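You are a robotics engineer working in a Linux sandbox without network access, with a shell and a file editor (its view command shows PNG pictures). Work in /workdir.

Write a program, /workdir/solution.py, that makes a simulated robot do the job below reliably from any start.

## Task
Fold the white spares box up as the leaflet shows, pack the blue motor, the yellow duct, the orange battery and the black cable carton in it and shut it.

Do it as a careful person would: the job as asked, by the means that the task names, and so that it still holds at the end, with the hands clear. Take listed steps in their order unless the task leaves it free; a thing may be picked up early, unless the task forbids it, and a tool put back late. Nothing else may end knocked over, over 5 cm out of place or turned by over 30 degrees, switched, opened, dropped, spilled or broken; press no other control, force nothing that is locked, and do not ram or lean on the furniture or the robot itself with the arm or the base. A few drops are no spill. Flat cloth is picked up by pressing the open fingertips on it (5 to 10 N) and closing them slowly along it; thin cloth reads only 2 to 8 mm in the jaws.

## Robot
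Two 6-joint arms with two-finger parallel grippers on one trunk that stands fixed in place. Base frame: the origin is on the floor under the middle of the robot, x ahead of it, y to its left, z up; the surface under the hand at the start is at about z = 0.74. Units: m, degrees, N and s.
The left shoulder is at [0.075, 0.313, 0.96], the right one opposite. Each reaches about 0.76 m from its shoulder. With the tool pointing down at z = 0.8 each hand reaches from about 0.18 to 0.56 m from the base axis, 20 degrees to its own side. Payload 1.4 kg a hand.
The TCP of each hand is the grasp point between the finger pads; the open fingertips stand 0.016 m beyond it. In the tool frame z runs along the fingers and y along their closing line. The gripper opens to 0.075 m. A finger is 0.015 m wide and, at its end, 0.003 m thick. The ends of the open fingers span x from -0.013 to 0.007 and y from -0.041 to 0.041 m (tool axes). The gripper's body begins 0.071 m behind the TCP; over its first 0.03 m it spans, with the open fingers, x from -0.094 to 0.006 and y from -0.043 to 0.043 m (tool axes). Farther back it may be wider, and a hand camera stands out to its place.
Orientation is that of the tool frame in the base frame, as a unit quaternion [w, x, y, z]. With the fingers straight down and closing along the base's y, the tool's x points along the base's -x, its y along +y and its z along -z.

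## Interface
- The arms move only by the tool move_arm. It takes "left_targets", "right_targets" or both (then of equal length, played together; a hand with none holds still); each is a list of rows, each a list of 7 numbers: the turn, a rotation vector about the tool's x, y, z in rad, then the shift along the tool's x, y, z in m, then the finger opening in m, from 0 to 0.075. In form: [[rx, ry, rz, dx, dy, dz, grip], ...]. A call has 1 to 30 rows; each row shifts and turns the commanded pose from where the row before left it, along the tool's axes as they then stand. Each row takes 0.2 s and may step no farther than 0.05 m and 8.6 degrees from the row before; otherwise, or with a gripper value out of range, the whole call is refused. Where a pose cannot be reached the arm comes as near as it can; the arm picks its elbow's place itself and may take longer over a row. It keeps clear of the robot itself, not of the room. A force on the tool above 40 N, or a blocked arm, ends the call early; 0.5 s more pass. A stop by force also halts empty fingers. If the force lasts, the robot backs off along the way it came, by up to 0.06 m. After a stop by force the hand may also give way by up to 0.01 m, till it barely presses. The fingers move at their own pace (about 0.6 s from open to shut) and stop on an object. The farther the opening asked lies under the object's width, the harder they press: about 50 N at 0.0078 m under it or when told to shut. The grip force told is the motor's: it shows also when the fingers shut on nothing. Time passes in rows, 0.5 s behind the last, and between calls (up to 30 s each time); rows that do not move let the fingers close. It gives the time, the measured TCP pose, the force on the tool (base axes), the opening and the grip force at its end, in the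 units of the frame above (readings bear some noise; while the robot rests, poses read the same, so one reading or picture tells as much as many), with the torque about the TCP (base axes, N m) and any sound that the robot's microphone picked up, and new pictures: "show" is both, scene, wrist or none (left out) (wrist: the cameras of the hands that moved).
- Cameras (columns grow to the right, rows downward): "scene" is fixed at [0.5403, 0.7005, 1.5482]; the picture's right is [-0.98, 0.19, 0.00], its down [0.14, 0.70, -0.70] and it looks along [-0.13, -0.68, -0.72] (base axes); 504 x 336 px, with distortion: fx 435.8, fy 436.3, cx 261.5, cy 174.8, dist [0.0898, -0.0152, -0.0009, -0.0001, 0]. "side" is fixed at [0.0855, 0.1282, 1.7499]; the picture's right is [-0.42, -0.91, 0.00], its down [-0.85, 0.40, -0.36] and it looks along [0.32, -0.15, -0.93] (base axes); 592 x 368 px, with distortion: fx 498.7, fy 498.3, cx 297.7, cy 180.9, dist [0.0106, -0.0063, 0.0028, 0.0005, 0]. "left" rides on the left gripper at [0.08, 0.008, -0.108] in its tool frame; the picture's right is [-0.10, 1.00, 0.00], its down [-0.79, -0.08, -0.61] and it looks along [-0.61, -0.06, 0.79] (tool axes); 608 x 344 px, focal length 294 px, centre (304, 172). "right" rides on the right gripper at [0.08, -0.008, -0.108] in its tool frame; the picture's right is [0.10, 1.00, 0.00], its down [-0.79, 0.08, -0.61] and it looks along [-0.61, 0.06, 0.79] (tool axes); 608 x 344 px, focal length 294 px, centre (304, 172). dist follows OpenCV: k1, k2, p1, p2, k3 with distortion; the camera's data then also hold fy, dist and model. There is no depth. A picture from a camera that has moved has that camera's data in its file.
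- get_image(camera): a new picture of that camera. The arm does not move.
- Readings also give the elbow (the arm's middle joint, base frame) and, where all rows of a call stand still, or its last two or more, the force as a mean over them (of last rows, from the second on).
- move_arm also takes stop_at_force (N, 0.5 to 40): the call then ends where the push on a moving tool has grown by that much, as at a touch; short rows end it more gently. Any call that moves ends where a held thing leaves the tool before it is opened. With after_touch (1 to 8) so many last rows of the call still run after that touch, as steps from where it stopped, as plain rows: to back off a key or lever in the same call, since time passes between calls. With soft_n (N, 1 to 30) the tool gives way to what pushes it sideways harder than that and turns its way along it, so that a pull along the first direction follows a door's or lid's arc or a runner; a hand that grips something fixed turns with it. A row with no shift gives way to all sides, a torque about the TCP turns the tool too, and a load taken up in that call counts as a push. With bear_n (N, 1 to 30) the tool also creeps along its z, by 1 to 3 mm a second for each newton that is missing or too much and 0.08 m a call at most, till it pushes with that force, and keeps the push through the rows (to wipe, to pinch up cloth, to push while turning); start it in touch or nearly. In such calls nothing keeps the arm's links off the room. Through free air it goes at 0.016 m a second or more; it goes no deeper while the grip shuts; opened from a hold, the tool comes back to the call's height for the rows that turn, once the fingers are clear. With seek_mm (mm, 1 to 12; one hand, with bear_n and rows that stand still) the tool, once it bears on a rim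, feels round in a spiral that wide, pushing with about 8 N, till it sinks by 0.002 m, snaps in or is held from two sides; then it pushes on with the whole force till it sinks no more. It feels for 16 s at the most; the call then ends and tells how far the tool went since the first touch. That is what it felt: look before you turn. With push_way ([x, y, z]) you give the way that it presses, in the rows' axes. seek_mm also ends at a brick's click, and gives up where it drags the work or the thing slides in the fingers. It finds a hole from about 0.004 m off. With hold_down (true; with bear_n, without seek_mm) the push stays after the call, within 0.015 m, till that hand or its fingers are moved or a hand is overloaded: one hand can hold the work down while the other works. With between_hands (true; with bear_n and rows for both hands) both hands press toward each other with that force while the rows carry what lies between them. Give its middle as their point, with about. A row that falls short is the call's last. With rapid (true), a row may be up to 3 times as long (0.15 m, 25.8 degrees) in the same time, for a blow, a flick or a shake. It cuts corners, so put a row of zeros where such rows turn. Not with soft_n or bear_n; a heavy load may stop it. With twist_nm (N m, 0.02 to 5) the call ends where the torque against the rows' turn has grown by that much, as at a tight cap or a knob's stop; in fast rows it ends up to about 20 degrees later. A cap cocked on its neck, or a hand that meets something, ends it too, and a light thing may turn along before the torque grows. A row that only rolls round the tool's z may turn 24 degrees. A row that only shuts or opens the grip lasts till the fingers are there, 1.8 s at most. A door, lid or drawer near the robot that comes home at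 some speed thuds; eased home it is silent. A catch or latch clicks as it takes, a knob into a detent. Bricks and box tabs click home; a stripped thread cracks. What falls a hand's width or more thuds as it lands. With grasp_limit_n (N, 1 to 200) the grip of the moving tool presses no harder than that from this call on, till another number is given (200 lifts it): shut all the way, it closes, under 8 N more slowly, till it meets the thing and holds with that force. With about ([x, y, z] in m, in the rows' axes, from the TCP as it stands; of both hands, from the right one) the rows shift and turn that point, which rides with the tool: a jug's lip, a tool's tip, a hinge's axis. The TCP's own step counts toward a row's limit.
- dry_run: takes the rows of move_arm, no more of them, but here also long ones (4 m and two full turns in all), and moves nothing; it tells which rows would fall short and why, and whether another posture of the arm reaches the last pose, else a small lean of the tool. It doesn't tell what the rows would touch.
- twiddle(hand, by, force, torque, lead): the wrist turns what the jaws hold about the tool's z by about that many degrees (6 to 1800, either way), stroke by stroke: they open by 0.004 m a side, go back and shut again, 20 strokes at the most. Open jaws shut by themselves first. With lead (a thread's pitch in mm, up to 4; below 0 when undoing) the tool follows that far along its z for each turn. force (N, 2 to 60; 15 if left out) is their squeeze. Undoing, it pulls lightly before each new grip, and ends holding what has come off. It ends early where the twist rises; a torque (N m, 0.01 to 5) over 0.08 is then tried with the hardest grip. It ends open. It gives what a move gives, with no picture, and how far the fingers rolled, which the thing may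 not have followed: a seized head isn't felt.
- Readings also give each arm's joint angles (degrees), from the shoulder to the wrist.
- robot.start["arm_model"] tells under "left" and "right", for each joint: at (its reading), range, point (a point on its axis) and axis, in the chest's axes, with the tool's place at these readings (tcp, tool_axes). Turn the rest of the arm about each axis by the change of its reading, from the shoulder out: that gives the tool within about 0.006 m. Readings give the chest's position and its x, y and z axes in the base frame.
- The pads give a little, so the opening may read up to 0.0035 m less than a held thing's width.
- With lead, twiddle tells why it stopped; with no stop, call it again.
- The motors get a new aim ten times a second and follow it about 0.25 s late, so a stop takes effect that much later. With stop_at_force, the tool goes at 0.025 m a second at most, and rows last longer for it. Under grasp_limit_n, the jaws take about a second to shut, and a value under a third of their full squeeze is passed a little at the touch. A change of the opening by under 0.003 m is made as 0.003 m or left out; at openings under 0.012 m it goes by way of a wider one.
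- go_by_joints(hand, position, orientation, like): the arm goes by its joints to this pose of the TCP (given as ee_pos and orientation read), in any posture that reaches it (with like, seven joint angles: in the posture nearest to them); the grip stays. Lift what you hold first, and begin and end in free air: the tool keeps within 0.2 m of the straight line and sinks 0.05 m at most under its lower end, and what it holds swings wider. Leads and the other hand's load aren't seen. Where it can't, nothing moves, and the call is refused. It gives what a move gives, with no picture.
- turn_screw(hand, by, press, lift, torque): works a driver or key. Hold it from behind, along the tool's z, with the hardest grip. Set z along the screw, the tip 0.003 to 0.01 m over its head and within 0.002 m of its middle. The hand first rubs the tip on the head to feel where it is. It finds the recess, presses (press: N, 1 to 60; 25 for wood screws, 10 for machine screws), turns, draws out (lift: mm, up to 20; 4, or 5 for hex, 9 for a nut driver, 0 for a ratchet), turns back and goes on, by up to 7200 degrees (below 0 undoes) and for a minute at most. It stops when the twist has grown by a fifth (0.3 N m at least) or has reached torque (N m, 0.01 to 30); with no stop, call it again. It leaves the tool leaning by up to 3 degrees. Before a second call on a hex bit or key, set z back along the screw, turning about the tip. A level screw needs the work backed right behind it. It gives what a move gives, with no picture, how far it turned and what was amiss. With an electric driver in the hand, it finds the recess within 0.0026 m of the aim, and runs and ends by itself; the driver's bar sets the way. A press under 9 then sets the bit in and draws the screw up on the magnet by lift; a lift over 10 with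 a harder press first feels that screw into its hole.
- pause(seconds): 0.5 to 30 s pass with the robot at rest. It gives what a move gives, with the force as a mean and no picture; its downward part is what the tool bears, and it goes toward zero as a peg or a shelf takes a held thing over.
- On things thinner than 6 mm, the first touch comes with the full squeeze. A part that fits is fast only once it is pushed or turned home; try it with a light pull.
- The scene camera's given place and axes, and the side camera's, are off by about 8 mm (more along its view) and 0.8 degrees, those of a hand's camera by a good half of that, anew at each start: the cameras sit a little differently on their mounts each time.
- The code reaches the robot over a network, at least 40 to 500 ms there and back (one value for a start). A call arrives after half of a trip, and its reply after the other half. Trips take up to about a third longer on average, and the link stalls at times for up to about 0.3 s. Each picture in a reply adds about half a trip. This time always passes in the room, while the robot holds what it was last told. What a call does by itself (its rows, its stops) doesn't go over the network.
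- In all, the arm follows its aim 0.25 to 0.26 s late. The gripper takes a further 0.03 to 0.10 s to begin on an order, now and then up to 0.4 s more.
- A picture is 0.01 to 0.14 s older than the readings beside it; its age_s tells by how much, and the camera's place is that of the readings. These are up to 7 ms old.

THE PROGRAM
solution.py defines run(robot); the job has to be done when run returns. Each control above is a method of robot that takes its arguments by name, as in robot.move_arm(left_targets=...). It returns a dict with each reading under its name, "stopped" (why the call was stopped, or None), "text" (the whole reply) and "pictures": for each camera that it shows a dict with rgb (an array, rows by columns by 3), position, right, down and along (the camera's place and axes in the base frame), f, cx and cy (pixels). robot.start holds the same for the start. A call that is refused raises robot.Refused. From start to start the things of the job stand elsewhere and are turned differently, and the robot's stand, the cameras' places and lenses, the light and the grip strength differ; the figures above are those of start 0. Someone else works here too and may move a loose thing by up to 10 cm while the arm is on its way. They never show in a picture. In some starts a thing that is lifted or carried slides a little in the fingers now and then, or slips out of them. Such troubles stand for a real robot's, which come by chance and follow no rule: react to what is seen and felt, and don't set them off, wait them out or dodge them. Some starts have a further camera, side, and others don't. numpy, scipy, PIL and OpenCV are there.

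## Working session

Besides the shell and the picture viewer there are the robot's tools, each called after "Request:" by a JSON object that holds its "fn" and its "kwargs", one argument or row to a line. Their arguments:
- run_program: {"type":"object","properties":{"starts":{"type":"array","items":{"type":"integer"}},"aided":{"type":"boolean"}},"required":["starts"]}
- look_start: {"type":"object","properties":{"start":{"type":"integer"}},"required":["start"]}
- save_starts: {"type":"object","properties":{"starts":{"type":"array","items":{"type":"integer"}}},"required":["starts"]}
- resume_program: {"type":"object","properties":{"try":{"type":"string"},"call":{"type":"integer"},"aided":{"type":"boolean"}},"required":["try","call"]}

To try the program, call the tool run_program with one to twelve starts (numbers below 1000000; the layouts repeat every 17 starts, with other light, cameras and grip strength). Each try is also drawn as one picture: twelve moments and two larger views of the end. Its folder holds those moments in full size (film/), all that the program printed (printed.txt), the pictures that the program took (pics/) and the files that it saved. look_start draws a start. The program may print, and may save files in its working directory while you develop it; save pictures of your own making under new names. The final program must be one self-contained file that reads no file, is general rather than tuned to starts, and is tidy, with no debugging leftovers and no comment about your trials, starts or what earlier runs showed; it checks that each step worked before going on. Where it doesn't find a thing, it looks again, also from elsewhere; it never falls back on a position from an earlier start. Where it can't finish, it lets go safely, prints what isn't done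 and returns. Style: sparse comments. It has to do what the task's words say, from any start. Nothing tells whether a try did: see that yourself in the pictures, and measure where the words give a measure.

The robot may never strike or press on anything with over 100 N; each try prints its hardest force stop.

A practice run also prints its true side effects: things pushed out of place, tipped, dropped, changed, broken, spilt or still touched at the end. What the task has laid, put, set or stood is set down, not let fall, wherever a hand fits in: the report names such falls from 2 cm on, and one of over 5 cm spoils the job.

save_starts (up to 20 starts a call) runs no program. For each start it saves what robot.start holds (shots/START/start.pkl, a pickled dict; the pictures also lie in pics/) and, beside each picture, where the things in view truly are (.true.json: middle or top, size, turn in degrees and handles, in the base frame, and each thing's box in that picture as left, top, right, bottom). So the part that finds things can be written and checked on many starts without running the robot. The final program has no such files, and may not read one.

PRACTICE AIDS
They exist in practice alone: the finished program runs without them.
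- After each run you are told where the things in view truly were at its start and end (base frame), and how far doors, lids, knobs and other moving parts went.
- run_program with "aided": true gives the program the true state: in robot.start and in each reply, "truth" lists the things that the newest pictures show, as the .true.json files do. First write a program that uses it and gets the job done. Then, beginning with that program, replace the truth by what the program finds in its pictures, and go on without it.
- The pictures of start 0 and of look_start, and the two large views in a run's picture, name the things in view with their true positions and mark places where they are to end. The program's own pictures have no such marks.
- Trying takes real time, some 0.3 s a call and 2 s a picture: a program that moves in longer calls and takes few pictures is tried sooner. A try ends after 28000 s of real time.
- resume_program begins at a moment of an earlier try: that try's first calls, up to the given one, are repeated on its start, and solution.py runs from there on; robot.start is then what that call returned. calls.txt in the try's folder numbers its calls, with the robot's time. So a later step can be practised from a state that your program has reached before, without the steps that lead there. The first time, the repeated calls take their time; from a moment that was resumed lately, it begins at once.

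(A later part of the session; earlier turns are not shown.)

View /workdir/v/a.png

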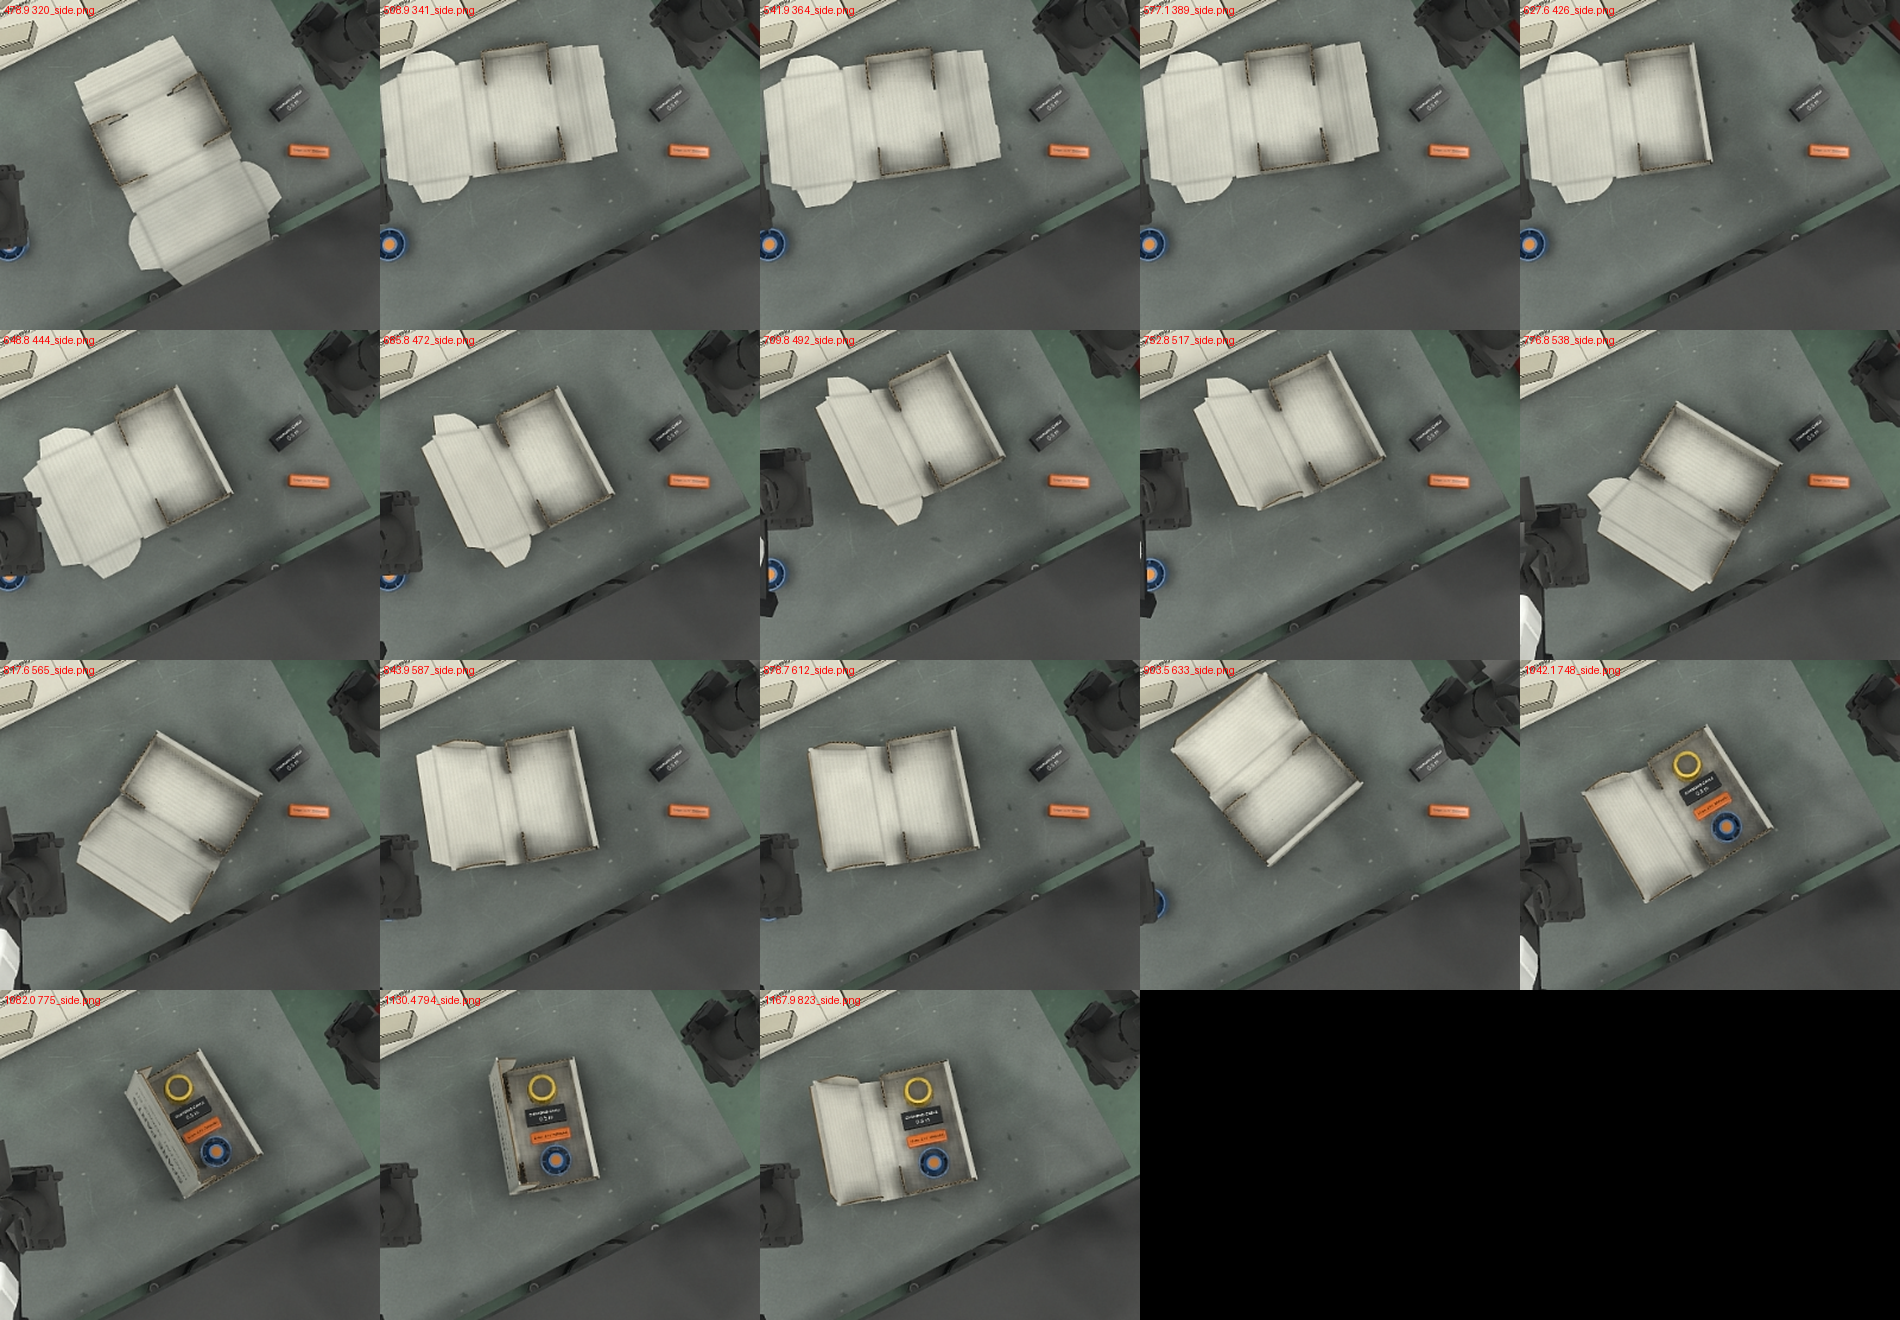

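```bash
cd /workdir; ls; wc -l src/*.py; ls runs | tail -20; diff -rq src bak/src_0300
```

```text
bak
dev
log.txt
mk.sh
old
pics
release.py
runs
shots
solution.py
src
start0
v
   173 src/a_kin.py
   381 src/b_rig.py
   127 src/c_box.py
   160 src/d_eye.py
   170 src/e_room.py
   231 src/f_survey.py
   640 src/g_skills.py
   288 src/h_job.py
  2170 total
081_start91
081_start93
081_start95
081_start96
081_start97
081_start98
081_start99
082_start89
083_start102
083_start103
083_start104
083_start105
083_start106
083_start107
083_start108
083_start109
083_start110
083_start111
083_start112
083_start113
```

```bash
cd /workdir; cp bak/release_0300.py solution.py; cat src/e_room.py src/h_job.py
```

```text
# ---- the table and what stands on it ----

FLOOR = np.dstack([GRID, np.full(GRID.shape[:2], TABLE)])


def middle_of(values, axis):
    return np.ma.median(np.ma.masked_invalid(values), axis).filled(np.nan)


def apart_from(thing):
    return thing.distance(FLOOR.reshape(-1, 3)).reshape(GRID.shape[:2])


def table_edge(lines, places):
    """The innermost place at which the pictures change colour along a whole line."""
    steps = np.log(lines[:, 2:] / lines[:, :-2])
    step = np.where(np.isfinite(steps[..., 0]).sum(2) > 30, np.abs(middle_of(steps, 2)).sum(2), np.nan)
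    step = np.nan_to_num(middle_of(step, 0))
    return places[max(find_peaks(step, prominence=0.15)[0], default=-1) + 1]


class Room:
    def __init__(self, views, box, parts=()):
        for view in views:
            view.hide([part.balls() for part in parts])
        blank = apart_from(box)
        maps = np.array([view.from_above() + 8 for view in views])
        names = np.array([view.name for view in views])
        self.greys = {name: middle_of(maps[names == name][:, np.abs(blank - 35) < 25].reshape(-1, 3), 0) for name in set(names)}
        maps /= np.array([self.greys[name] for name in names])[:, None, None]
        maps[:, blank < 8] = np.nan
        self.near = table_edge(maps[:, 10:80, 85:255], GRID[10:80, 0, 0])
        self.right = table_edge(maps[:, 45:130, 10:105].swapaxes(1, 2), GRID[0, 10:105, 1])
        plain = (np.abs(np.log(maps.mean(3)) + 0.1) < 0.4) & (maps.max(3) < 1.13 * maps.min(3))
        seen = np.isfinite(maps[..., 0])
        self.bare = np.any([cv2.erode(np.uint8(p | ~s), np.ones((3, 3))) & s for p, s in zip(plain, seen)], 0) | (blank < 14)
        for part in parts:
            self.bare |= apart_from(part) < 16
        filled = ~self.bare & (seen.any(0) | (GRID[..., 0] > 560)) & self.bears(FLOOR)
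        filled = cv2.morphologyEx(np.uint8(filled), cv2.MORPH_OPEN, np.ones((3, 3)))
        filled |= np.maximum.accumulate(cv2.morphologyEx(filled, cv2.MORPH_OPEN, np.ones((1, 55))) & (GRID[..., 0] > 480), 0)
        self.apart = CELL * (1 + cv2.distanceTransform(1 - filled, cv2.DIST_L2, 5) - cv2.distanceTransform(filled, cv2.DIST_L2, 5))
        self.margin = 9

    def narrow(self):
        """Gives up a little of the room that is kept round things."""
        if self.margin:
            self.margin, self.apart = self.margin - 3, self.apart + 3

    def bears(self, points, spare=8):
        return (points[..., 0] > self.near + spare) & (points[..., 1] > self.right + spare)

    def distance(self, points):
        """Things are taken to be steep hills on their footprints."""
        beside, height = self.apart[cell(points)], points[:, 2] - TABLE
        return np.max([beside, (1.8 * beside + height - 20) / 2.06, height - 280], 0)


Kind = namedtuple('Kind', 'size layers tint berth')  # layers: height and inset; tint: log of red and blue over green
KINDS = {'black cable carton': Kind((68, 28, 18), [(0, 0), (18, 0)], None, (17, 6, 90)),
         'orange battery': Kind((68, 20, 20), [(0, 4), (4, 0.5), (16, 0.5), (20, 4)], (0.8, -0.8), (-20, 6, 90)),
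         'yellow duct': Kind((48, 48, 26), [(0, -2), (2, -2), (26, 2)], (0.2, -1.3), (66, 2, 0)),
         'blue motor': Kind((50, 50, 28), [(0, 0), (28, 0)], (-0.55, 0.45), (-65, 2, 0))}


class Part:
    """A thing to pack; its frame lies under its middle, x along its length."""

    def __init__(self, name, pose):
        self.name, self.pose = name, pose
        self.size = np.array(KINDS[name].size, float)
        self.round = self.size[0] == self.size[1]

    def points(self):
        angles = np.arange(0, 360, 15)
        ring = np.c_[cos(angles), sin(angles)] if self.round else np.array([(-1, -1), (-1, 1), (1, -1), (1, 1)])
        return at(self.pose, np.vstack([np.c_[ring * (self.size[:2] / 2 - inset), np.full(len(ring), z)]
                                        for z, inset in KINDS[self.name].layers]))

    def balls(self):
        length, width, height = self.size
        points = [(x * (length - width) / 2, 0, height / 2) for x in (-1, 0, 1)]
        return np.c_[at(self.pose, points), np.full(3, width / 2 + 2)]

    def distance(self, points):
        local = np.abs(at(inv(self.pose), points) - Z * self.size / 2)
        if self.round:
            local[:, 0], local[:, 1] = np.hypot(local[:, 0], local[:, 1]), 0
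        return np.linalg.norm((local - self.size / 2).clip(0), axis=1)


def boxed(rig, pose, spare=0):
    return (np.abs(at(inv(rig.box.pose), pose[:3, 3])[:2]) - spare < (95, 52)).all()


def tinted(view, grey, name):
    """How much each pixel has the part's colour, from 0 to 1, or NaN where the robot is."""
    rgb = (view.rgb + 8) / grey
    hue, tint = np.log(rgb[..., ::2] / rgb[..., 1:2]), KINDS[name].tint
    if tint is None:
        share = ((0.78 - rgb.max(2)) / 0.28).clip(0, 1) * (2 - 7 * np.linalg.norm(hue, axis=2)).clip(0, 1)
    else:
        along, across = np.moveaxis(hue @ np.array([tint, (-tint[1], tint[0])]).T / np.dot(tint, tint), 2, 0)
        share = (2 * along - 0.3).clip(0, 1) * (2 - 4.5 * np.abs(across) / (np.abs(along) + 0.05)).clip(0, 1)
    size = int(np.clip(5 * view.focal[0] / (view.eye[2, 3] - TABLE), 2, 8)) * 2 + 1
    share = cv2.morphologyEx(cv2.medianBlur(np.float32(share), 3), cv2.MORPH_CLOSE, np.ones((size, size)))
    return np.where(view.hidden > 0, np.nan, share)


def likeness(views, images, part, reach, box=None):
    """How sharply the part's colour ends at its outline, from 0 to 1, where the box does not hide it."""
    points, total, weight = part.points(), 0, 1e-3
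    for view, image in zip(views, images):
        uv = view.pixels(points)
        scale = view.focal[0] / np.linalg.norm(points.mean(0) - view.eye[:3, 3])
        ring = np.c_[uv, points][cv2.convexHull(np.float32(uv), returnPoints=False)[:, 0]]
        if len(ring) > 2 and uv.min() > -500:
            ring = np.r_[ring, ring[:1]]
            length = np.r_[0, np.cumsum(np.linalg.norm(np.diff(ring[:, :2], axis=0), axis=1))]
            ring = np.array([np.interp(np.linspace(0, length[-1], 49), length, column) for column in ring.T]).T
            middles, normals = (ring[1:] + ring[:-1]) / 2, np.diff(ring, axis=0)[:, 1::-1] * [1, -1] * 48 / length[-1]
            offsets = max(reach * scale, 1.5) * np.array([-1, -0.4, 0.4, 1])
            fall = view.sample(image, middles[:, None, :2] + offsets[:, None] * normals[:, None]) @ [1, 1, -1, -1]
            if box:
                fall[box.hits(view.eye[:3, 3], middles[:, 2:]).min(0) < 0.985] = np.nan
            total += scale * np.nansum(fall) / 96
            weight += scale * (0.9 * np.isfinite(fall).mean() + 0.1 * np.isfinite(fall).any())
    return total / weight


def find_part(rig, views, name):
    """The part as the pictures show it, or None; it is sought where it was, then all over the table, where the match must be better."""
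    images, was = [tinted(view, rig.room.greys[view.name], name) for view in views], rig.parts.get(name)

    def fitted(place, floor, box=None):
        part = lambda v: Part(name, shift(0, 0, floor) @ spot(*v))
        v = np.array(place, float)
        for reach in (7, 2.5):
            v = minimize(lambda v: -likeness(views, images, part(v), reach, box), v, method='Nelder-Mead',
                         options=dict(initial_simplex=v + reach * np.r_[np.eye(3), [np.zeros(3)]], xatol=0.3, fatol=0.01)).x
        far = bool(was) and np.hypot(*(v[:2] - was.pose[:2, 3])) > 170
        return likeness(views, images, part(v), 4, box) - 0.15 * far, part(v)

    def near(place):
        if not boxed(rig, spot(*place), 12):
            return fitted(place, 0)
        floors = (CARD, 12, 22) if name in rig.fallen else (CARD,)
        return max((fitted(place, floor, rig.box) for floor in floors), key=lambda pair: pair[0] - 0.002 * pair[1].pose[2, 3])

    found = [near(where(was.pose))] if was else []
    if not found or found[0][0] < 0.5:
        shares = np.array([view.sample(image, view.pixels(FLOOR + 12 * Z)) for view, image in zip(views, images)])
        votes = np.float32(np.nansum(shares, 0) / (np.isfinite(shares).sum(0) + 0.5))
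        round_it = FLOOR[:25, :25].reshape(-1, 3)
        stencils = [Part(name, spot(*GRID[12, 12], yaw)).distance(round_it).reshape(25, 25) for yaw in range(0, 180, 15)]
        fits = np.array([cv2.filter2D(votes, -1, (d < 1) / (d < 1).sum() - (np.abs(d - 10) < 5) / (np.abs(d - 10) < 5).sum()) for d in stencils])
        fits *= rig.room.bears(FLOOR, 0) & (GRID[..., 0] < 760) & (np.abs(GRID[..., 1]) < 520)
        for other in rig.parts.values():
            fits *= (other.name == name) | (apart_from(other) > 3)
        for _ in range(3):
            k, *index = np.unravel_index(fits.argmax(), fits.shape)
            found.append(near((*GRID[tuple(index)], 15 * k)))
            fits *= np.linalg.norm(GRID - GRID[tuple(index)], axis=2) > 50
            if found[-1][0] > 0.48:
                break
    score, part = max(found, key=lambda pair: pair[0])
    SCORES[name] = [round(s, 2) for s, _ in found]
    return part if score > 0.35 else None


# ---- carrying the parts ----

def sight(rig, hand, name):
    if rig.rehearsing:
        return rig.parts[name]
    rig.pause(0.5)
    part = find_part(rig, [rig.view(camera) for camera in (*rig.eyes, hand.name)], name)
    rig.parts[name] = part or seek(rig, name)
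    rig.expect(part, f'the {name} is not where it was')
    return part


def fit_in(rig, hand):
    """Rehearses whether the fingers and their load fit between the box's walls and what is packed."""
    if rig.rehearsing:
        balls = np.vstack([*hand.body()[:2], np.c_[at(hand.pose(), hand.load[:, :3]), hand.load[:, 3]]])
        balls = balls[balls[:, 2] > TABLE + 12]
        things = [rig.box, *(Part(name, rig.box.pose @ pose) for name, pose in rig.packed.items())]
        rig.need(0.3 + min((thing.distance(balls[:, :3]) - balls[:, 3]).min() for thing in things) / 5, 'the fingers would not fit')
        sides = {boxed(rig, hand.pose() @ shift(0, y, 0), 6) for y in (-hand.gap / 2, hand.gap / 2)}
        rig.need(len(sides) == 1, 'a wall would be between the fingers')


def pick(rig, name, hand, yaw, lean):
    was = rig.parts[name]
    grip, width = tool(at(was.pose, 7 * Z), yaw, lean), was.size[1]
    opening = min(width + (16 if boxed(rig, was.pose) else 36), 75)
    rig.travel({hand: up(grip @ shift(0, 0, -35), 35, opening), rig.other(hand): wide(rig.other(hand))})
    part = sight(rig, hand, name)
    moved = where(part.pose) - where(was.pose)
    rig.expect(np.hypot(*moved[:2]) < 15 and (part.round or abs(wrap(moved[2], 180)) < 12), f'the {name} has moved')
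    grip = shift(*moved[:2], 0) @ grip
    rig.held = name
    close_in(rig, hand, up(grip, 30))
    rig.move({hand: [grip]}, 100)
    fit_in(rig, hand)
    rig.squeeze(hand, (width if part.round else part.size[2]) - 7)
    rig.expect(hand.grip + 2.5 < hand.gap < width + 5, f'the fingers missed the {name}')
    points = Part(name, inv(tool(7 * Z, 0, lean))).points()
    hand.load = np.c_[points, np.zeros(len(points))]
    return grip


def put(rig, hand, name, end):
    """Carries a part low and sets it down; in the box, round ones are then drawn clear of where the wings come down."""
    inside = boxed(rig, end)
    lift(rig, hand, height=56 if inside or boxed(rig, hand.goal.pose) else 25)
    rig.travel({hand: up(end, 56 if inside else 25)})
    rig.settle(hand)
    rig.expect(hand.gap > hand.grip + 2, f'the {name} has slipped out')
    rig.move({hand: [up(end, 8)]}, 80)
    rig.move({hand: [Way(end, None, -1.5 * Z)]}, 30)
    NOTE(rig, 'down', (hand.pose() - end)[:3, 3], hand.gap)
    rig.expect((hand.pose() - end)[2, 3] < 13, f'something is under the {name}')
    fit_in(rig, hand)
    if inside and rig.parts[name].round:
        rig.move({hand: [Way(shift(6 * unit((rig.box.pose - end)[:3, 3] * (1, 1, 0))) @ end, None, -0.5 * Z)]}, 30)
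    rig.move({hand: [hand.goal._replace(grip=KINDS[name].size[1] + 9)]}, 30)
    hand.load = np.zeros((0, 4))
    lift(rig, hand)


def carry(rig, name, hand, yaw, lean, target):
    start = pick(rig, name, hand, yaw, lean)
    try:
        put(rig, hand, name, target @ tool(7 * Z, 0, lean))
    except Trouble:
        if len(hand.load) and hand.gap > hand.grip + 2 and not rig.rehearsing:
            put(rig, hand, name, start)
        else:
            rig.parts[name] = Part(name, spot(*hand.pose()[:2, 3], heading(hand.pose()[:3, 1]) + 90))
            rig.fallen = rig.fallen | {name}
        raise
    rig.parts[name], rig.held, rig.fallen = Part(name, target), None, rig.fallen - {name}


def takes(rig, name, leans):
    """Hands and angles with which a part can be picked up, easy ones first; the jaws turn a bar that lies askew between them."""
    part, hard = rig.parts[name], []
    for lean in leans:
        for hand in sorted(rig.hands, key=lambda h: -h.side * part.pose[1, 3]):
            ahead = heading(part.pose[:3, 3] - hand.shoulder)
            along = ahead + wrap(where(part.pose)[2] - ahead, 180)
            yaws = ([ahead + a for a in (0, 25, -25, 50, -50, 80, -80)] if part.round else
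                    [a + b for b in (0, 15, -15, 30, -30) for a in (along, along + 180)])
            how = rig.choose(pick, [(name, hand, yaw, lean) for yaw in yaws])
            if how and rig.rehearse(pick, *how)[0] > 0.7 and gist(how) not in rig.failed:
                yield how
            elif how:
                hard.append(how)
    yield from hard


def handy(rig, name):
    """Whether a part can be picked up and lifted over the walls."""
    above = at(rig.parts[name].pose, 63 * Z)
    return any(hand.slack(Way(tool(above, yaw, lean))) > 4 for _, hand, yaw, lean in takes(rig, name, (10, 0, 20)))


def stowed(rig, part):
    return boxed(rig, part.pose) and part.pose[2, 3] < TABLE + 5


def pack(rig, name):
    """A part that has fallen into the box stays there, unless it lies astray and can be taken again."""
    part, (x, y, yaw) = rig.parts[name], KINDS[name].berth
    ends, turns = ((x, -x), (0, 180, 20, -20, 160, 200)) if part.round else ((x,), (0, 180))
    berths = [rig.box.pose @ shift(x, y, CARD) @ turn(Z, yaw + more) for more in turns for x in ends]
    ways = ((*take, berth) for take in takes(rig, name, (10, 0, 20, 30)) for berth in berths)
    astray = min(Part(name, berth).distance(part.points()).max() for berth in berths) > 0.3 * part.size[1]
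    if not stowed(rig, part):
        rig.do(carry, ways)
    elif astray and len(rig.failed) < 4 and (how := rig.choose(carry, ways)):
        rig.attempt(carry, how)
    part = sight(rig, min(rig.hands, key=lambda h: abs(h.goal.pose[1, 3])), name)
    pose = inv(rig.box.pose) @ part.pose
    NOTE(rig, 'packed', where(pose))
    rig.expect(stowed(rig, part), f"the {name} does not lie on the box's floor")
    rig.packed[name] = pose
    del rig.parts[name]


def park(rig, name, balls):
    """Sets a part down on bare table, clear of the balls; tells whether it could."""
    part, clear = rig.parts[name], np.ones(GRID.shape[:2], np.uint8)
    for ball, square in zip(balls, (balls[:, 3] + 12) ** 2 - (balls[:, 2] - TABLE - part.size[2]).clip(0) ** 2):
        if square > 0:
            cv2.circle(clear, tuple(map(int, cell(ball)[::-1])), round(np.sqrt(square) / CELL), 0, -1)
    spare = np.min([CELL * cv2.distanceTransform(clear, cv2.DIST_L2, 5), rig.room.apart - 15, apart_from(rig.box) - 10]
                   + [apart_from(other) - 20 for other in rig.parts.values() if other is not part], 0) - part.size[0] / 2
    free = rig.room.bare & rig.room.bears(FLOOR, 15 + part.size[0] / 2) & (spare > 5)

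    def ways():
        for take in takes(rig, name, (10, 0, 20, 30, -20, 40, 48, -30)):
            hand, places = take[1], GRID[::4, ::4][free[::4, ::4]]
            reach = np.linalg.norm(places - hand.shoulder[:2], axis=1)
            cost = np.abs(reach - 340) + 0.6 * np.linalg.norm(places - part.pose[:2, 3], axis=1) - 4 * spare[cell(places)].clip(0, 20)
            for place in places[np.argsort(cost + 1e4 * (reach > 470))][:min(25, (reach <= 470).sum())]:
                yield *take, spot(*place, heading(place - hand.shoulder[:2]))

    how = rig.choose(carry, ways())
    if how:
        rig.attempt(carry, how)
    return bool(how)


# ---- the job ----

TRIES = 24
Step = namedtuple('Step', 'what done skill homes')


def stale(rig, place, within):
    """Whether the step has been begun three times with the box about there."""
    return sum(np.hypot(*(place - old)[:2]) < within and abs(wrap(place[2] - old[2])) < within / 3 for old in rig.tried) > 2


def stations(rig, homes, again):
    """Places for the box about those that suit a step, the nearest first; stale ones come last, if at all."""
    now = where(rig.box.pose)
    offsets = (np.array(list(np.ndindex(17, 5, 5))) - (8, 2, 2)) * (11, 28, 10)
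    places = np.vstack([home + offsets for home in homes])
    cost = np.linalg.norm(np.tile(offsets, (len(homes), 1)) * (1, 1, 2.5), axis=1)
    cost += 0.3 * np.linalg.norm(np.c_[places[:, :2] - now[:2], 2.5 * wrap(places[:, 2] - now[2])], axis=1)
    old = np.array([stale(rig, place, 40) for place in places])
    return [spot(*places[k]) for k in np.argsort(cost + 1e4 * old) if again or not old[k]]


def advance(rig, step):
    """Does a step where the box stands, or moves the box toward a place where it can be done."""
    def there(rig, station):
        stand(rig, station)
        step.skill(rig)

    now = where(rig.box.pose)
    here = any(abs(wrap(home[2] - now[2])) < 32 for home in step.homes) and rig.rehearse(step.skill)[0]
    here *= 0.1 if stale(rig, now, 22) else 1
    places = stations(rig, step.homes, not here) if here < (0.35 if rig.tried else 0.65) else []
    rig.tried = rig.tried + [now] * (not rig.rehearsing)
    for _ in range(4):
        how = rig.choose(there, [(place,) for place in places])
        if how is None or rig.rehearse(there, *how)[0] < here + 0.15:
            break
        rest = (how[0] - rig.box.pose)[:3, 3]  # what a move leaves undone, the next one would leave as well
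        move = mover(rig, shift(rest * (len(rig.tried) > 1 and np.linalg.norm(rest) < 14)) @ how[0])
        if move:
            NOTE(rig, 'move to', where(how[0]), move[0].__name__, move[1][1:])
            rig.attempt(*move)
            return look(rig)
        places = [place for place in places if np.abs(place - how[0])[:2, 3].max() > 25]
    if not here:
        raise Cramped(f'there is no room to {step.what}')
    NOTE(rig, step.what, here)
    step.skill(rig)


def fold_in_thought(rig):
    rig.parts = {}
    for step in FOLDING[max(rig.stage - 1, 0):]:
        for _ in range(6):
            if step.homes and not step.done(rig):
                advance(rig, step)


def make_room(rig):
    """Parks the parts that would be in the way of the folding, or lie too far off to be packed."""
    balls = np.vstack([np.zeros((1, 4)), *rig.rehearse(fold_in_thought)[1]])
    awkward = [name for name, part in rig.parts.items()
               if name in JOB[rig.stage].what or (part.distance(balls[:, :3]) - balls[:, 3]).min() < 10 or not handy(rig, name)]
    NOTE(rig, 'awkward', awkward)
    for name in 2 * awkward:
        if name in awkward and park(rig, name, balls):
            NOTE(rig, 'parked', name, where(rig.parts[name].pose))
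            awkward.remove(name)
    rig.tidy = True


def bent(least, *names):
    return lambda rig: min(rig.box.angles[name] for name in names) >= least


ACROSS, ALONG = [(392, 10, -90), (392, 10, 90)], [(390, -10, 0)]
FOLDING = [
    Step('make room', lambda rig: rig.tidy, make_room, None),
    Step('raise the sides', bent(88, *SIDES), fold_sides, [(392, 10, -90), (425, 10, 90)]),
    *(Step(f'fold in the ears of the {side}', bent(85, *ears(side)), lambda rig, side=side: rig.do(fold_ears, [(side, 0), (side, 15), (side, 28)]),
           ACROSS) for side in SIDES),
    Step('roll in the front wall', lambda rig: rig.fixed, fold_front, [(410, 20, -18)]),
    Step('raise the lid', bent(22, 'back wall'), raise_lid, ALONG),
    Step('fold the left wing', bent(85, WINGS[0]), lambda rig: rig.do(fold_wing, [(WINGS[0], a) for a in (24, 30, 18)]), [(436, -55, 0)]),
    Step('fold the right wing', bent(85, WINGS[1]), lambda rig: rig.do(fold_wing, [(WINGS[1], a) for a in (30, 24, 36)]), [(365, -30, 32)]),
    Step('fold the flap', bent(40, 'flap'), lambda rig: rig.do(fold_flap, [(35,), (25,), (45,)]), [(380, 0, -15)])]
JOB = [
    Step('find the box and the parts', lambda rig: len(rig.parts) == len(KINDS), survey, None),
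    *FOLDING,
    *(Step(f'pack the {name}', lambda rig, name=name: name in rig.packed, partial(pack, name=name), [(385, 30, -75)]) for name in KINDS),
    Step('shut the lid', lambda rig: tucked(rig.box, 6), shut_lid, [(372, -25, 15)])]


def let_go(rig):
    """Eases off, opens the fingers and draws both hands back."""
    order = sorted(rig.hands, key=lambda h: h.goal.force[2], reverse=True)
    for hand in order:
        rig.anchor(hand)
    for hand in order:
        pose, grip = hand.pose(), min(hand.gap + 14 * (hand.gap > hand.grip + 0.5), 75)
        back = pose @ shift(0, 0, -40)
        for way in (Way(pose, grip), back, up(back, 40).pose):
            with suppress(Trouble):
                if pose[2, 3] < TABLE + 160:
                    rig.move({hand: [way if isinstance(way, Way) else hand.pose(hand.nearest(way))]}, 100)
        hand.load = np.zeros((0, 4))
    rig.held = None


def finish(rig, step):
    """Works at a step till it is seen to be done; tells whether it is."""
    trouble, rig.failed, rig.tried = None, [], []
    for _ in range(TRIES):
        try:
            if trouble and rig.stage:
                look(rig)
                if isinstance(trouble, Cramped):
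                    rig.room.narrow()
                    make_room(rig)
            MARK(rig)
            if step.done(rig):
                return True
            trouble = None
            flat_flap = step is JOB[-1] and rig.box.angles['flap'] < 22 and not tucked(rig.box, 16)
            advance(rig, FOLDING[-1] if flat_flap else step) if step.homes else step.skill(rig)
        except Trouble as error:
            trouble = error
            print(f'Trying to {step.what}: {trouble}.')
            let_go(rig)
    return False


def run(robot):
    rig = RESUMED(robot)
    while rig.stage < len(JOB) and finish(rig, JOB[rig.stage]):
        rig.stage += 1
    with suppress(Trouble):
        rig.travel({hand: wide(hand) for hand in rig.hands})
    undone = [step.what for step in JOB[rig.stage:]]
    print('Not done: ' + ', '.join(undone) + '.' if undone else 'The box is folded, packed and shut.')
```

```bash
cd /workdir; sed -n 1,330p src/g_skills.py
```

```text
# ---- grips and presses ----

def opposite(name):
    return name.replace('left', 'right') if 'left' in name else name.replace('right', 'left')


def ears(side):
    return side.replace('side', 'front ear'), side.replace('side', 'back ear')


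def moment(name, angle):
    """What it takes to bend a crease, in N mm."""
    length = {'side': 112, 'ear': 36, 'wing': 96, 'flap': 183}[name.split()[-1]]
    return length * np.interp(angle, [0, 15, 90], [0, 1.1, 1.4])


def fingers(crease, slant, place, gap=0, force=np.zeros(3), offset=0):
    """Fingers that close across a crease and slant toward it; the point so far outward of their middle lies at place."""
    flip = 1 if crease[0, 0] < 0 else -1
    R = (crease @ turn(X, -slant))[:3, :3] @ np.diag([flip, -flip, -1])
    arm = -flip * offset * R[:, 1]
    return Way(frame(R, place - arm), gap, force, np.cross(arm, force))


def felt(hand, frame_, offset=0):
    """Where that point of the fingers has got to, in a crease's frame."""
    out = np.sign(hand.pose()[:3, 1] @ frame_[:3, 1])
    return at(inv(frame_), hand.touch((0, out * offset, 0)))


def close_in(rig, hand, way):
    rig.move({hand: [way]}, 180)
    rig.settle(hand)


def lift(rig, *hands, height=70):
    rig.move({h: [Way(h.goal.pose), up(h.goal, height)] for h in hands}, 200)


def press(rig, presses, force):
    rig.move({h: [up(way, 8)] for h, way in presses.items()}, 160)
    rig.move({h: [way, way._replace(force=-5 * Z)] for h, way in presses.items()}, 22)
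    rig.move({h: [way._replace(force=-force * Z)] for h, way in presses.items()}, 80)
    PRESSED(rig, presses)


def work(rig, hand, ways, speed):
    """Moves one hand while the other, pressing the box down, leans against its push."""
    held = rig.other(hand).goal
    rig.move({hand: ways, rig.other(hand): [held._replace(force=held.force * Z - 0.7 * way.force * [1, 1, 0]) for way in ways]}, speed)


def wall_grip(box, name, flip, lean=0, along=0):
    crease = box.crease(name) @ shift(0, 0, 3.4 * (name == 'front wall'))
    return crease @ frame(np.array([[flip, 0, 0], [0, 0, -1], [0, flip, 0]]), (along, 19, 0)) @ turn(Y, -lean)


def clear_of(rig, hand, panels, ample):
    """Rehearses whether the fingers keep off these panels."""
    if rig.rehearsing:
        tips = np.vstack(hand.body()[:2])
        rig.need((rig.box.distance(tips[:, :3], set(NAMES) - set(panels)) - tips[:, 3]).min() / ample, 'a panel is in the way')


def pinch(rig, hand, pose, thickness):
    close_in(rig, hand, up(pose, 28))
    rig.move({hand: [pose]}, 100)
    clear_of(rig, hand, BACK_EARS, 15)
    rig.squeeze(hand, 0)
    rig.expect(-1.2 < hand.gap - thickness < 2.5, 'the fingers missed the wall')


def hold_front(rig, start):
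    """The right hand takes the rolled wall, while the left goes to where it starts."""
    grip = wall_grip(rig.box, 'front wall', 1)
    approach(rig, {rig.left: start, rig.right: up(grip, 55, 28)})
    pinch(rig, rig.right, grip, 8.5)
    return grip


def lean_in(rig, hand, side):
    """A side stays as it is left, within some degrees; leaning out, it would lift its ears."""
    crease = rig.box.crease(side)
    rig.move({hand: [crease @ turn(X, 96 - rig.box.angles[side]) @ inv(crease) @ hand.goal.pose]}, 60)
    rig.box = rig.box.bent({side: 91})


def release(rig, hand):
    pose = hand.goal.pose
    rig.move({hand: [Way(pose), Way(pose, 24), up(pose, 55, 24)]}, 160)


# ---- moving the box ----

def stand(rig, pose):
    """Takes the box to stand there, if there is room."""
    rim = np.c_[rig.box.rim()[::2], np.zeros(len(RIM[::2]))]
    before = rig.room_round(rim)
    rig.box = rig.box.moved(pose)
    rim[:, :3] = rig.box.rim()[::2]
    rig.need(rig.room_round(rim) / np.clip(before, 1, 15) + 0.2 * (before < 3), 'the box would touch something')
    rig.need(rig.room.bears(pose[:3, 3], 55), 'the box would hang off the table')


def trail(start, end, share, bow):
    return [shift(bow * sin(180 * t), 0, 0) @ blend(start, end, t) for t in np.linspace(0, share, 9)[1:]]


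def shove(rig, poses, spread, lean):
    """Slides the flat blank under a fingertip of each hand; they creep on the card, so they go farther than it is to go."""
    start, half = rig.box.pose, poses[3]
    points = np.array([(x, y, CARD) for x in range(-110, 111, 10) for y in range(-120, 201, 10)])
    points = points[(panel_at(points[:, None] + 28 * AROUND) >= 0).all(1)]
    points = at(half, points[np.all([rig.room.bears(at(pose, points), 15) for pose in (start, *poses)], 0)])
    rig.need(len(points) > 1, 'the box hangs off the table')
    places = {h: min(points, key=lambda p: np.linalg.norm(p[:2] - (370, half[1, 3] / 2 + spread * h.side))) for h in rig.hands}
    middle = at(inv(half), sum(places.values()) / 2)
    leads = [shift(1.2 * at(pose - start, middle)) @ start @ turn(Z, 1.4 * spin(inv(start) @ pose)[2], middle) for pose in (start, *poses)]
    grips = {h: inv(leads[4]) @ tool(place + 0.08 * lean * Z, -45 * h.side, lean) for h, place in places.items()}

    def drag(before, after):
        ahead = unit((after - before)[:3, 3])
        return Way(shift(8 * ahead) @ after, 0, 2.2 * ahead - 5 * Z)

    approach(rig, {h: up(start @ grip, 70, 0) for h, grip in grips.items()})
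    press(rig, {h: Way(start @ grip) for h, grip in grips.items()}, 5)
    for pose in poses:
        stand(rig, pose)
    rig.move({h: [drag(a @ grip, b @ grip) for a, b in zip(leads, leads[1:])] for h, grip in grips.items()}, 100)
    rig.move({h: [Way(h.pose(), 0, -3 * Z), up(h.pose(), 70)] for h in rig.hands}, 160)


def swing(rig, poses, hand, name, flip, lean):
    """Draws the box along by a wall that stands."""
    grip = wall_grip(rig.box, name, flip, lean)
    approach(rig, {hand: up(grip, 55, 28), rig.other(hand): wide(rig.other(hand))})
    pinch(rig, hand, grip, 2 if name in SIDES else 8.5)
    haul(rig, hand, poses)
    rig.settle(hand)
    if name in SIDES:
        lean_in(rig, hand, name)
    release(rig, hand)


def haul(rig, hand, poses, torque=np.zeros(3)):
    grip = inv(rig.box.pose) @ hand.goal.pose
    for some in [[pose] for pose in poses] if rig.rehearsing else [poses]:
        stand(rig, some[-1])
        rig.move({hand: [Way(pose @ grip, 0, 0 * Z, torque) for pose in some]}, 110)


def swings(rig, poses, walls):
    return [(poses, hand, name, flip, lean) for lean in (15, 30, 0, 40) for hand in rig.hands for name in walls for flip in (1, -1)]


def mover(rig, station):
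    """A skill and a way to bring the box to a station, or a part of the way there."""
    start, angles = rig.box.pose, rig.box.angles
    walls = ['front wall'] if angles['front wall'] > 80 else [name for name in SIDES if angles[name] > 70]
    most = 1 if walls else min(1, 34 / (abs(spin(inv(start) @ station)[2]) + 1), 90 / np.linalg.norm((station - start)[:3, 3] + 1))
    for share in (most, 0.6 * most, 0.35 * most):
        for bow in (0, -40, 40):
            poses = trail(start, station, share, bow)
            if rig.rehearse(lambda rig: [stand(rig, pose) for pose in poses])[0]:
                ways = swings(rig, poses, walls) or [(poses, spread, lean) for lean in (0, 10, 20) for spread in (150, 120, 90)]
                how = rig.choose(swing if walls else shove, ways)
                if how:
                    return swing if walls else shove, how
                break
    return None


# ---- folding ----

def tipped(box, name, angle):
    """The box's pose when it is tipped about a panel's crease."""
    crease = box.hinge(name)
    return crease @ turn(X, -angle) @ inv(crease) @ box.pose


def prise_side(rig, name):
    """Holds a side flap down and tips the rest of the blank up by the far edge, which leaves the flap a little raised."""
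    crease, far = rig.box.hinge(name), rig.box.hinge(opposite(name))
    hand, holder, hold = rig.facing(far), rig.facing(crease), fingers(crease, 15, at(crease, (0, 21, 1.5)))

    hooked = rig.box.angles[opposite(name)] >= 5
    out, firm = (34, 1.5) if hooked else (41.5, 5)

    def way(angle, out, height, inward=0, across=0, down=0):
        edge = far @ turn(X, angle, (0, -203, 0))
        for slant in np.arange(12, 60, 2) + hooked * (16 + angle / 2):
            way = fingers(edge, slant, at(edge, (0, out, height)), 30, edge[:3, :3] @ (0, -inward, across) - down * Z, 15)
            if hand.joints(way.pose)[3] < LIMITS[3, 1] - 6:
                return way
        return way

    rims = np.vstack([rig.box.moved(tipped(rig.box, name, angle)).rim() for angle in (12, 22, 35)])
    rig.need(from_trunk(rims).min() / 12, 'the blank would meet the trunk')
    approach(rig, {hand: up(way(0, 50, 0), 65), holder: up(hold, 65)})
    rig.doubt = SIDES
    press(rig, {holder: hold}, 20)
    close_in(rig, hand, way(0, 50, 6))
    rig.move({hand: [way(0, 50, -1.5), way(0, 49, -1.5, down=5)]}, 25)
    height = felt(hand, far, 15)[2]
    work(rig, hand, [way(0, out, height, firm + 1, 0, 2)], 20)
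    NOTE(rig, 'edge', felt(hand, far, 15), height)
    for angles in ((2,), (5,), (9, 13), (20, 27, 35)):
        work(rig, hand, [way(angle, out, height, firm * (1 - angle / 120), 0.5) for angle in angles], 60)
    NOTE(rig, 'top', felt(hand, far @ turn(X, 35, (0, -203, 0)), 15))
    work(rig, hand, [way(angle, out, height, firm / 2) for angle in (25, 15, 5)] + [way(3, 54, height)], 100)
    lift(rig, hand, holder)
    rig.box = rig.box.bent({name: 9})


def tip_box(rig, name, wall, flip, lean, back):
    """Does the same for a panel by a wall that stands."""
    crease = rig.box.hinge(name)
    holder, hold = rig.facing(crease), fingers(crease, 35, at(crease, (20 * (name in FRONT), 25, 3)))
    hand = rig.other(holder)
    grip = shift(-back * crease[:3, 1]) @ wall_grip(rig.box, wall, flip, lean)
    poses = [tipped(rig.box, name, angle) for angle in range(0, 46, 9)]
    approach(rig, {hand: up(grip, 55, 28), holder: up(hold, 65)})
    rig.doubt = FRONT + BACK_EARS if name in FRONT else SIDES
    pinch(rig, hand, grip, 2)
    press(rig, {holder: hold}, 20)
    haul(rig, hand, poses[1:], -250 * crease[:3, 0])
    haul(rig, hand, poses[4:2:-1])
    rig.move({holder: [hold, up(hold.pose @ shift(0, 0, -40), 50)]}, 200)
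    haul(rig, hand, poses[2::-1])
    lean_in(rig, hand, wall)
    release(rig, hand)
    rig.box = rig.box.bent({name: 12})


def tips(name):
    return [(name, wall, flip, lean, back) for lean in (40, 30, 15, 0) for back in ((15, 3) if name in FRONT else (0,))
            for wall in SIDES if wall != name for flip in (1, -1)]


def raise_side(rig, name):
    """Card springs back, so the side is pushed far over and held there."""
    crease, far, start = rig.box.hinge(name), rig.box.hinge(opposite(name)), rig.box.angles[name]
    hand, holder, hold = rig.facing(crease), rig.facing(far), fingers(far, 25, at(far, (0, -52, 1.5)))

    def flat(out, height, inward=0, down=0):
        return fingers(crease, 32, at(crease, (0, out, height)), 30, -inward * crease[:3, 1] - down * Z, 15)

    def arc(angle, load=1, back=0):
        flap, out = crease @ turn(X, angle), np.interp(angle, [15, 45], [32, 27])
        force = 0.9 * moment(name, angle) / np.interp(angle, [50, 70], [41, out]) + np.interp(angle, [130, 143, 156], [0, 7, 10])
        place = at(flap, (0, out + back, np.interp(angle, [90, 150], [-1.5, -3])))
        return fingers(crease, np.interp(angle, [45, 90], [32, 6]), place, 30, load * force * flap[:3, 2], 15)

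    entry = flat(52, 7) if start < 25 else arc(start - 12, 0, 28)
    approach(rig, {hand: up(entry, 55), holder: up(hold, 65)})
    rig.doubt = [name, *ears(name)]
    press(rig, {holder: hold}, 24)
    close_in(rig, hand, entry)
    if start < 25:
        rig.move({hand: [flat(51, 0), flat(50, -1, 0, 4), flat(33, -1, 2, 2)]}, 25)
        NOTE(rig, 'scoop', felt(hand, crease, 15))
    else:
        rig.move({hand: [arc(start - 12, 0)]}, 60)
    work(rig, hand, [arc(angle) for angle in (15, 30, 45, 60, 75, 90, 105, 120, 132, 143, 150, 156) if angle > start - 10], 60)
    NOTE(rig, 'over', felt(hand, crease, 15))
    rig.pause(3)
    work(rig, hand, [arc(angle, (angle - 82) / 80) for angle in (130, 110, 92, 82)] + [up(arc(74, 0), 50)], 100)
    lift(rig, holder)
    rig.box = rig.box.bent({name: 91} | dict.fromkeys(ears(name), -38))


def fold_sides(rig):
    for name in SIDES:
        if rig.box.angles[name] < 5:
            rig.do(tip_box, tips(name)) if rig.box.angles[opposite(name)] > 70 else rig.do(prise_side, [(name,)])
            look(rig)
            rig.expect(rig.box.angles[name] >= 5, f'the {name} still lies flat')
    for name in SIDES:
        if rig.box.angles[name] < 88:
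            rig.do(raise_side, [(name,)])
            look(rig)


def turn_ear(rig, hand, name, also, lean):
    """Pinches the near ear and turns it with the wrist."""
    box, now = rig.box, rig.box.angles[name]

    def way(angle, gap=0, height=0, torque=0):
        ear = box.bent({name: angle}).crease(name)
        sense = np.sign(ear[2, 0])
        grip = ear @ frame(np.array([[0, 0, -sense], [-1, 0, 0], [0, sense, 0]]), (sense * (2 + height), 34 + 0.35 * lean, 0))
        return Way(grip @ turn(Y, -lean), gap, 0 * Z, torque * ear[:3, 0])

    def astride(angle, height):
        gap, out, behind = min(28 + 0.7 * (angle - now), 75), np.interp(angle - now, [0, 50], [50, 36]), angle - now + 25 - 0.4 * lean
        aside = box.bent({name: angle}).crease(name)[:3, :3] @ (0, out * cos(behind) - 52, gap / 2 - out * sin(behind))
        return Way(shift(aside) @ way(angle, 0, height).pose, gap)

    start = next((a for a in np.arange(now, now + 76, 2) if hand.slack(astride(a, 55)) > 5), now + 76)
    also(astride(start, 55))
    close_in(rig, hand, astride(start, 25))
    rig.move({hand: [astride(start, 0)]}, 80)
    clear_of(rig, hand, [name, PANELS[name].parent], 6)
    rig.move({hand: [way(start, 22)]}, 80)
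    rig.squeeze(hand, 0)
    NOTE(rig, 'ear', now, start, lean, hand.gap, felt(hand, box.bent({name: start}).crease(name)))
    rig.expect(0.8 < hand.gap < 5, f'the fingers missed the {name}')
    rig.move({hand: [way(a, 0, 0, moment(name, a)) for a in np.linspace(start, 158, 8)[1:]]}, 100)
    rig.pause(3)
    rig.move({hand: [way(a, 0, 0, 0.8 * (a - 88)) for a in (135, 112, 90)] + [way(90, 25), way(90, 25, 55)]}, 100)
    rig.box = box.bent({name: 88, PANELS[name].parent: 88})


def crimp_ear(rig, hand, name, also):
    """Sweeps the far ear round with one finger and squeezes it against its side."""
    side, now = PANELS[name].parent, rig.box.angles[name]
    hinge = rig.box.bent({side: 90}).hinge(name)

    def way(inward, out, gap=46, height=0):
        return Way(tool(at(hinge, (0, out, inward - gap / 2)) + height * Z, heading(hinge[:3, 1])), gap)

    first = min(47 * sin(now), 16 * sin(now) / max(cos(now), 0.1), 42) - 18
    also(way(first, 24, 30, 55))
    close_in(rig, hand, way(first, 24, 30, 25))
    rig.move({hand: [way(first, 24, 30), way(25, 24), way(25, -6), way(24, -12, 26.5), way(24, -20, 26.5)]}, 70)
    NOTE(rig, 'round', felt(hand, hinge))
    rig.move({hand: [way(8, -20, 9)]}, 30)
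    rig.pause(2)
```

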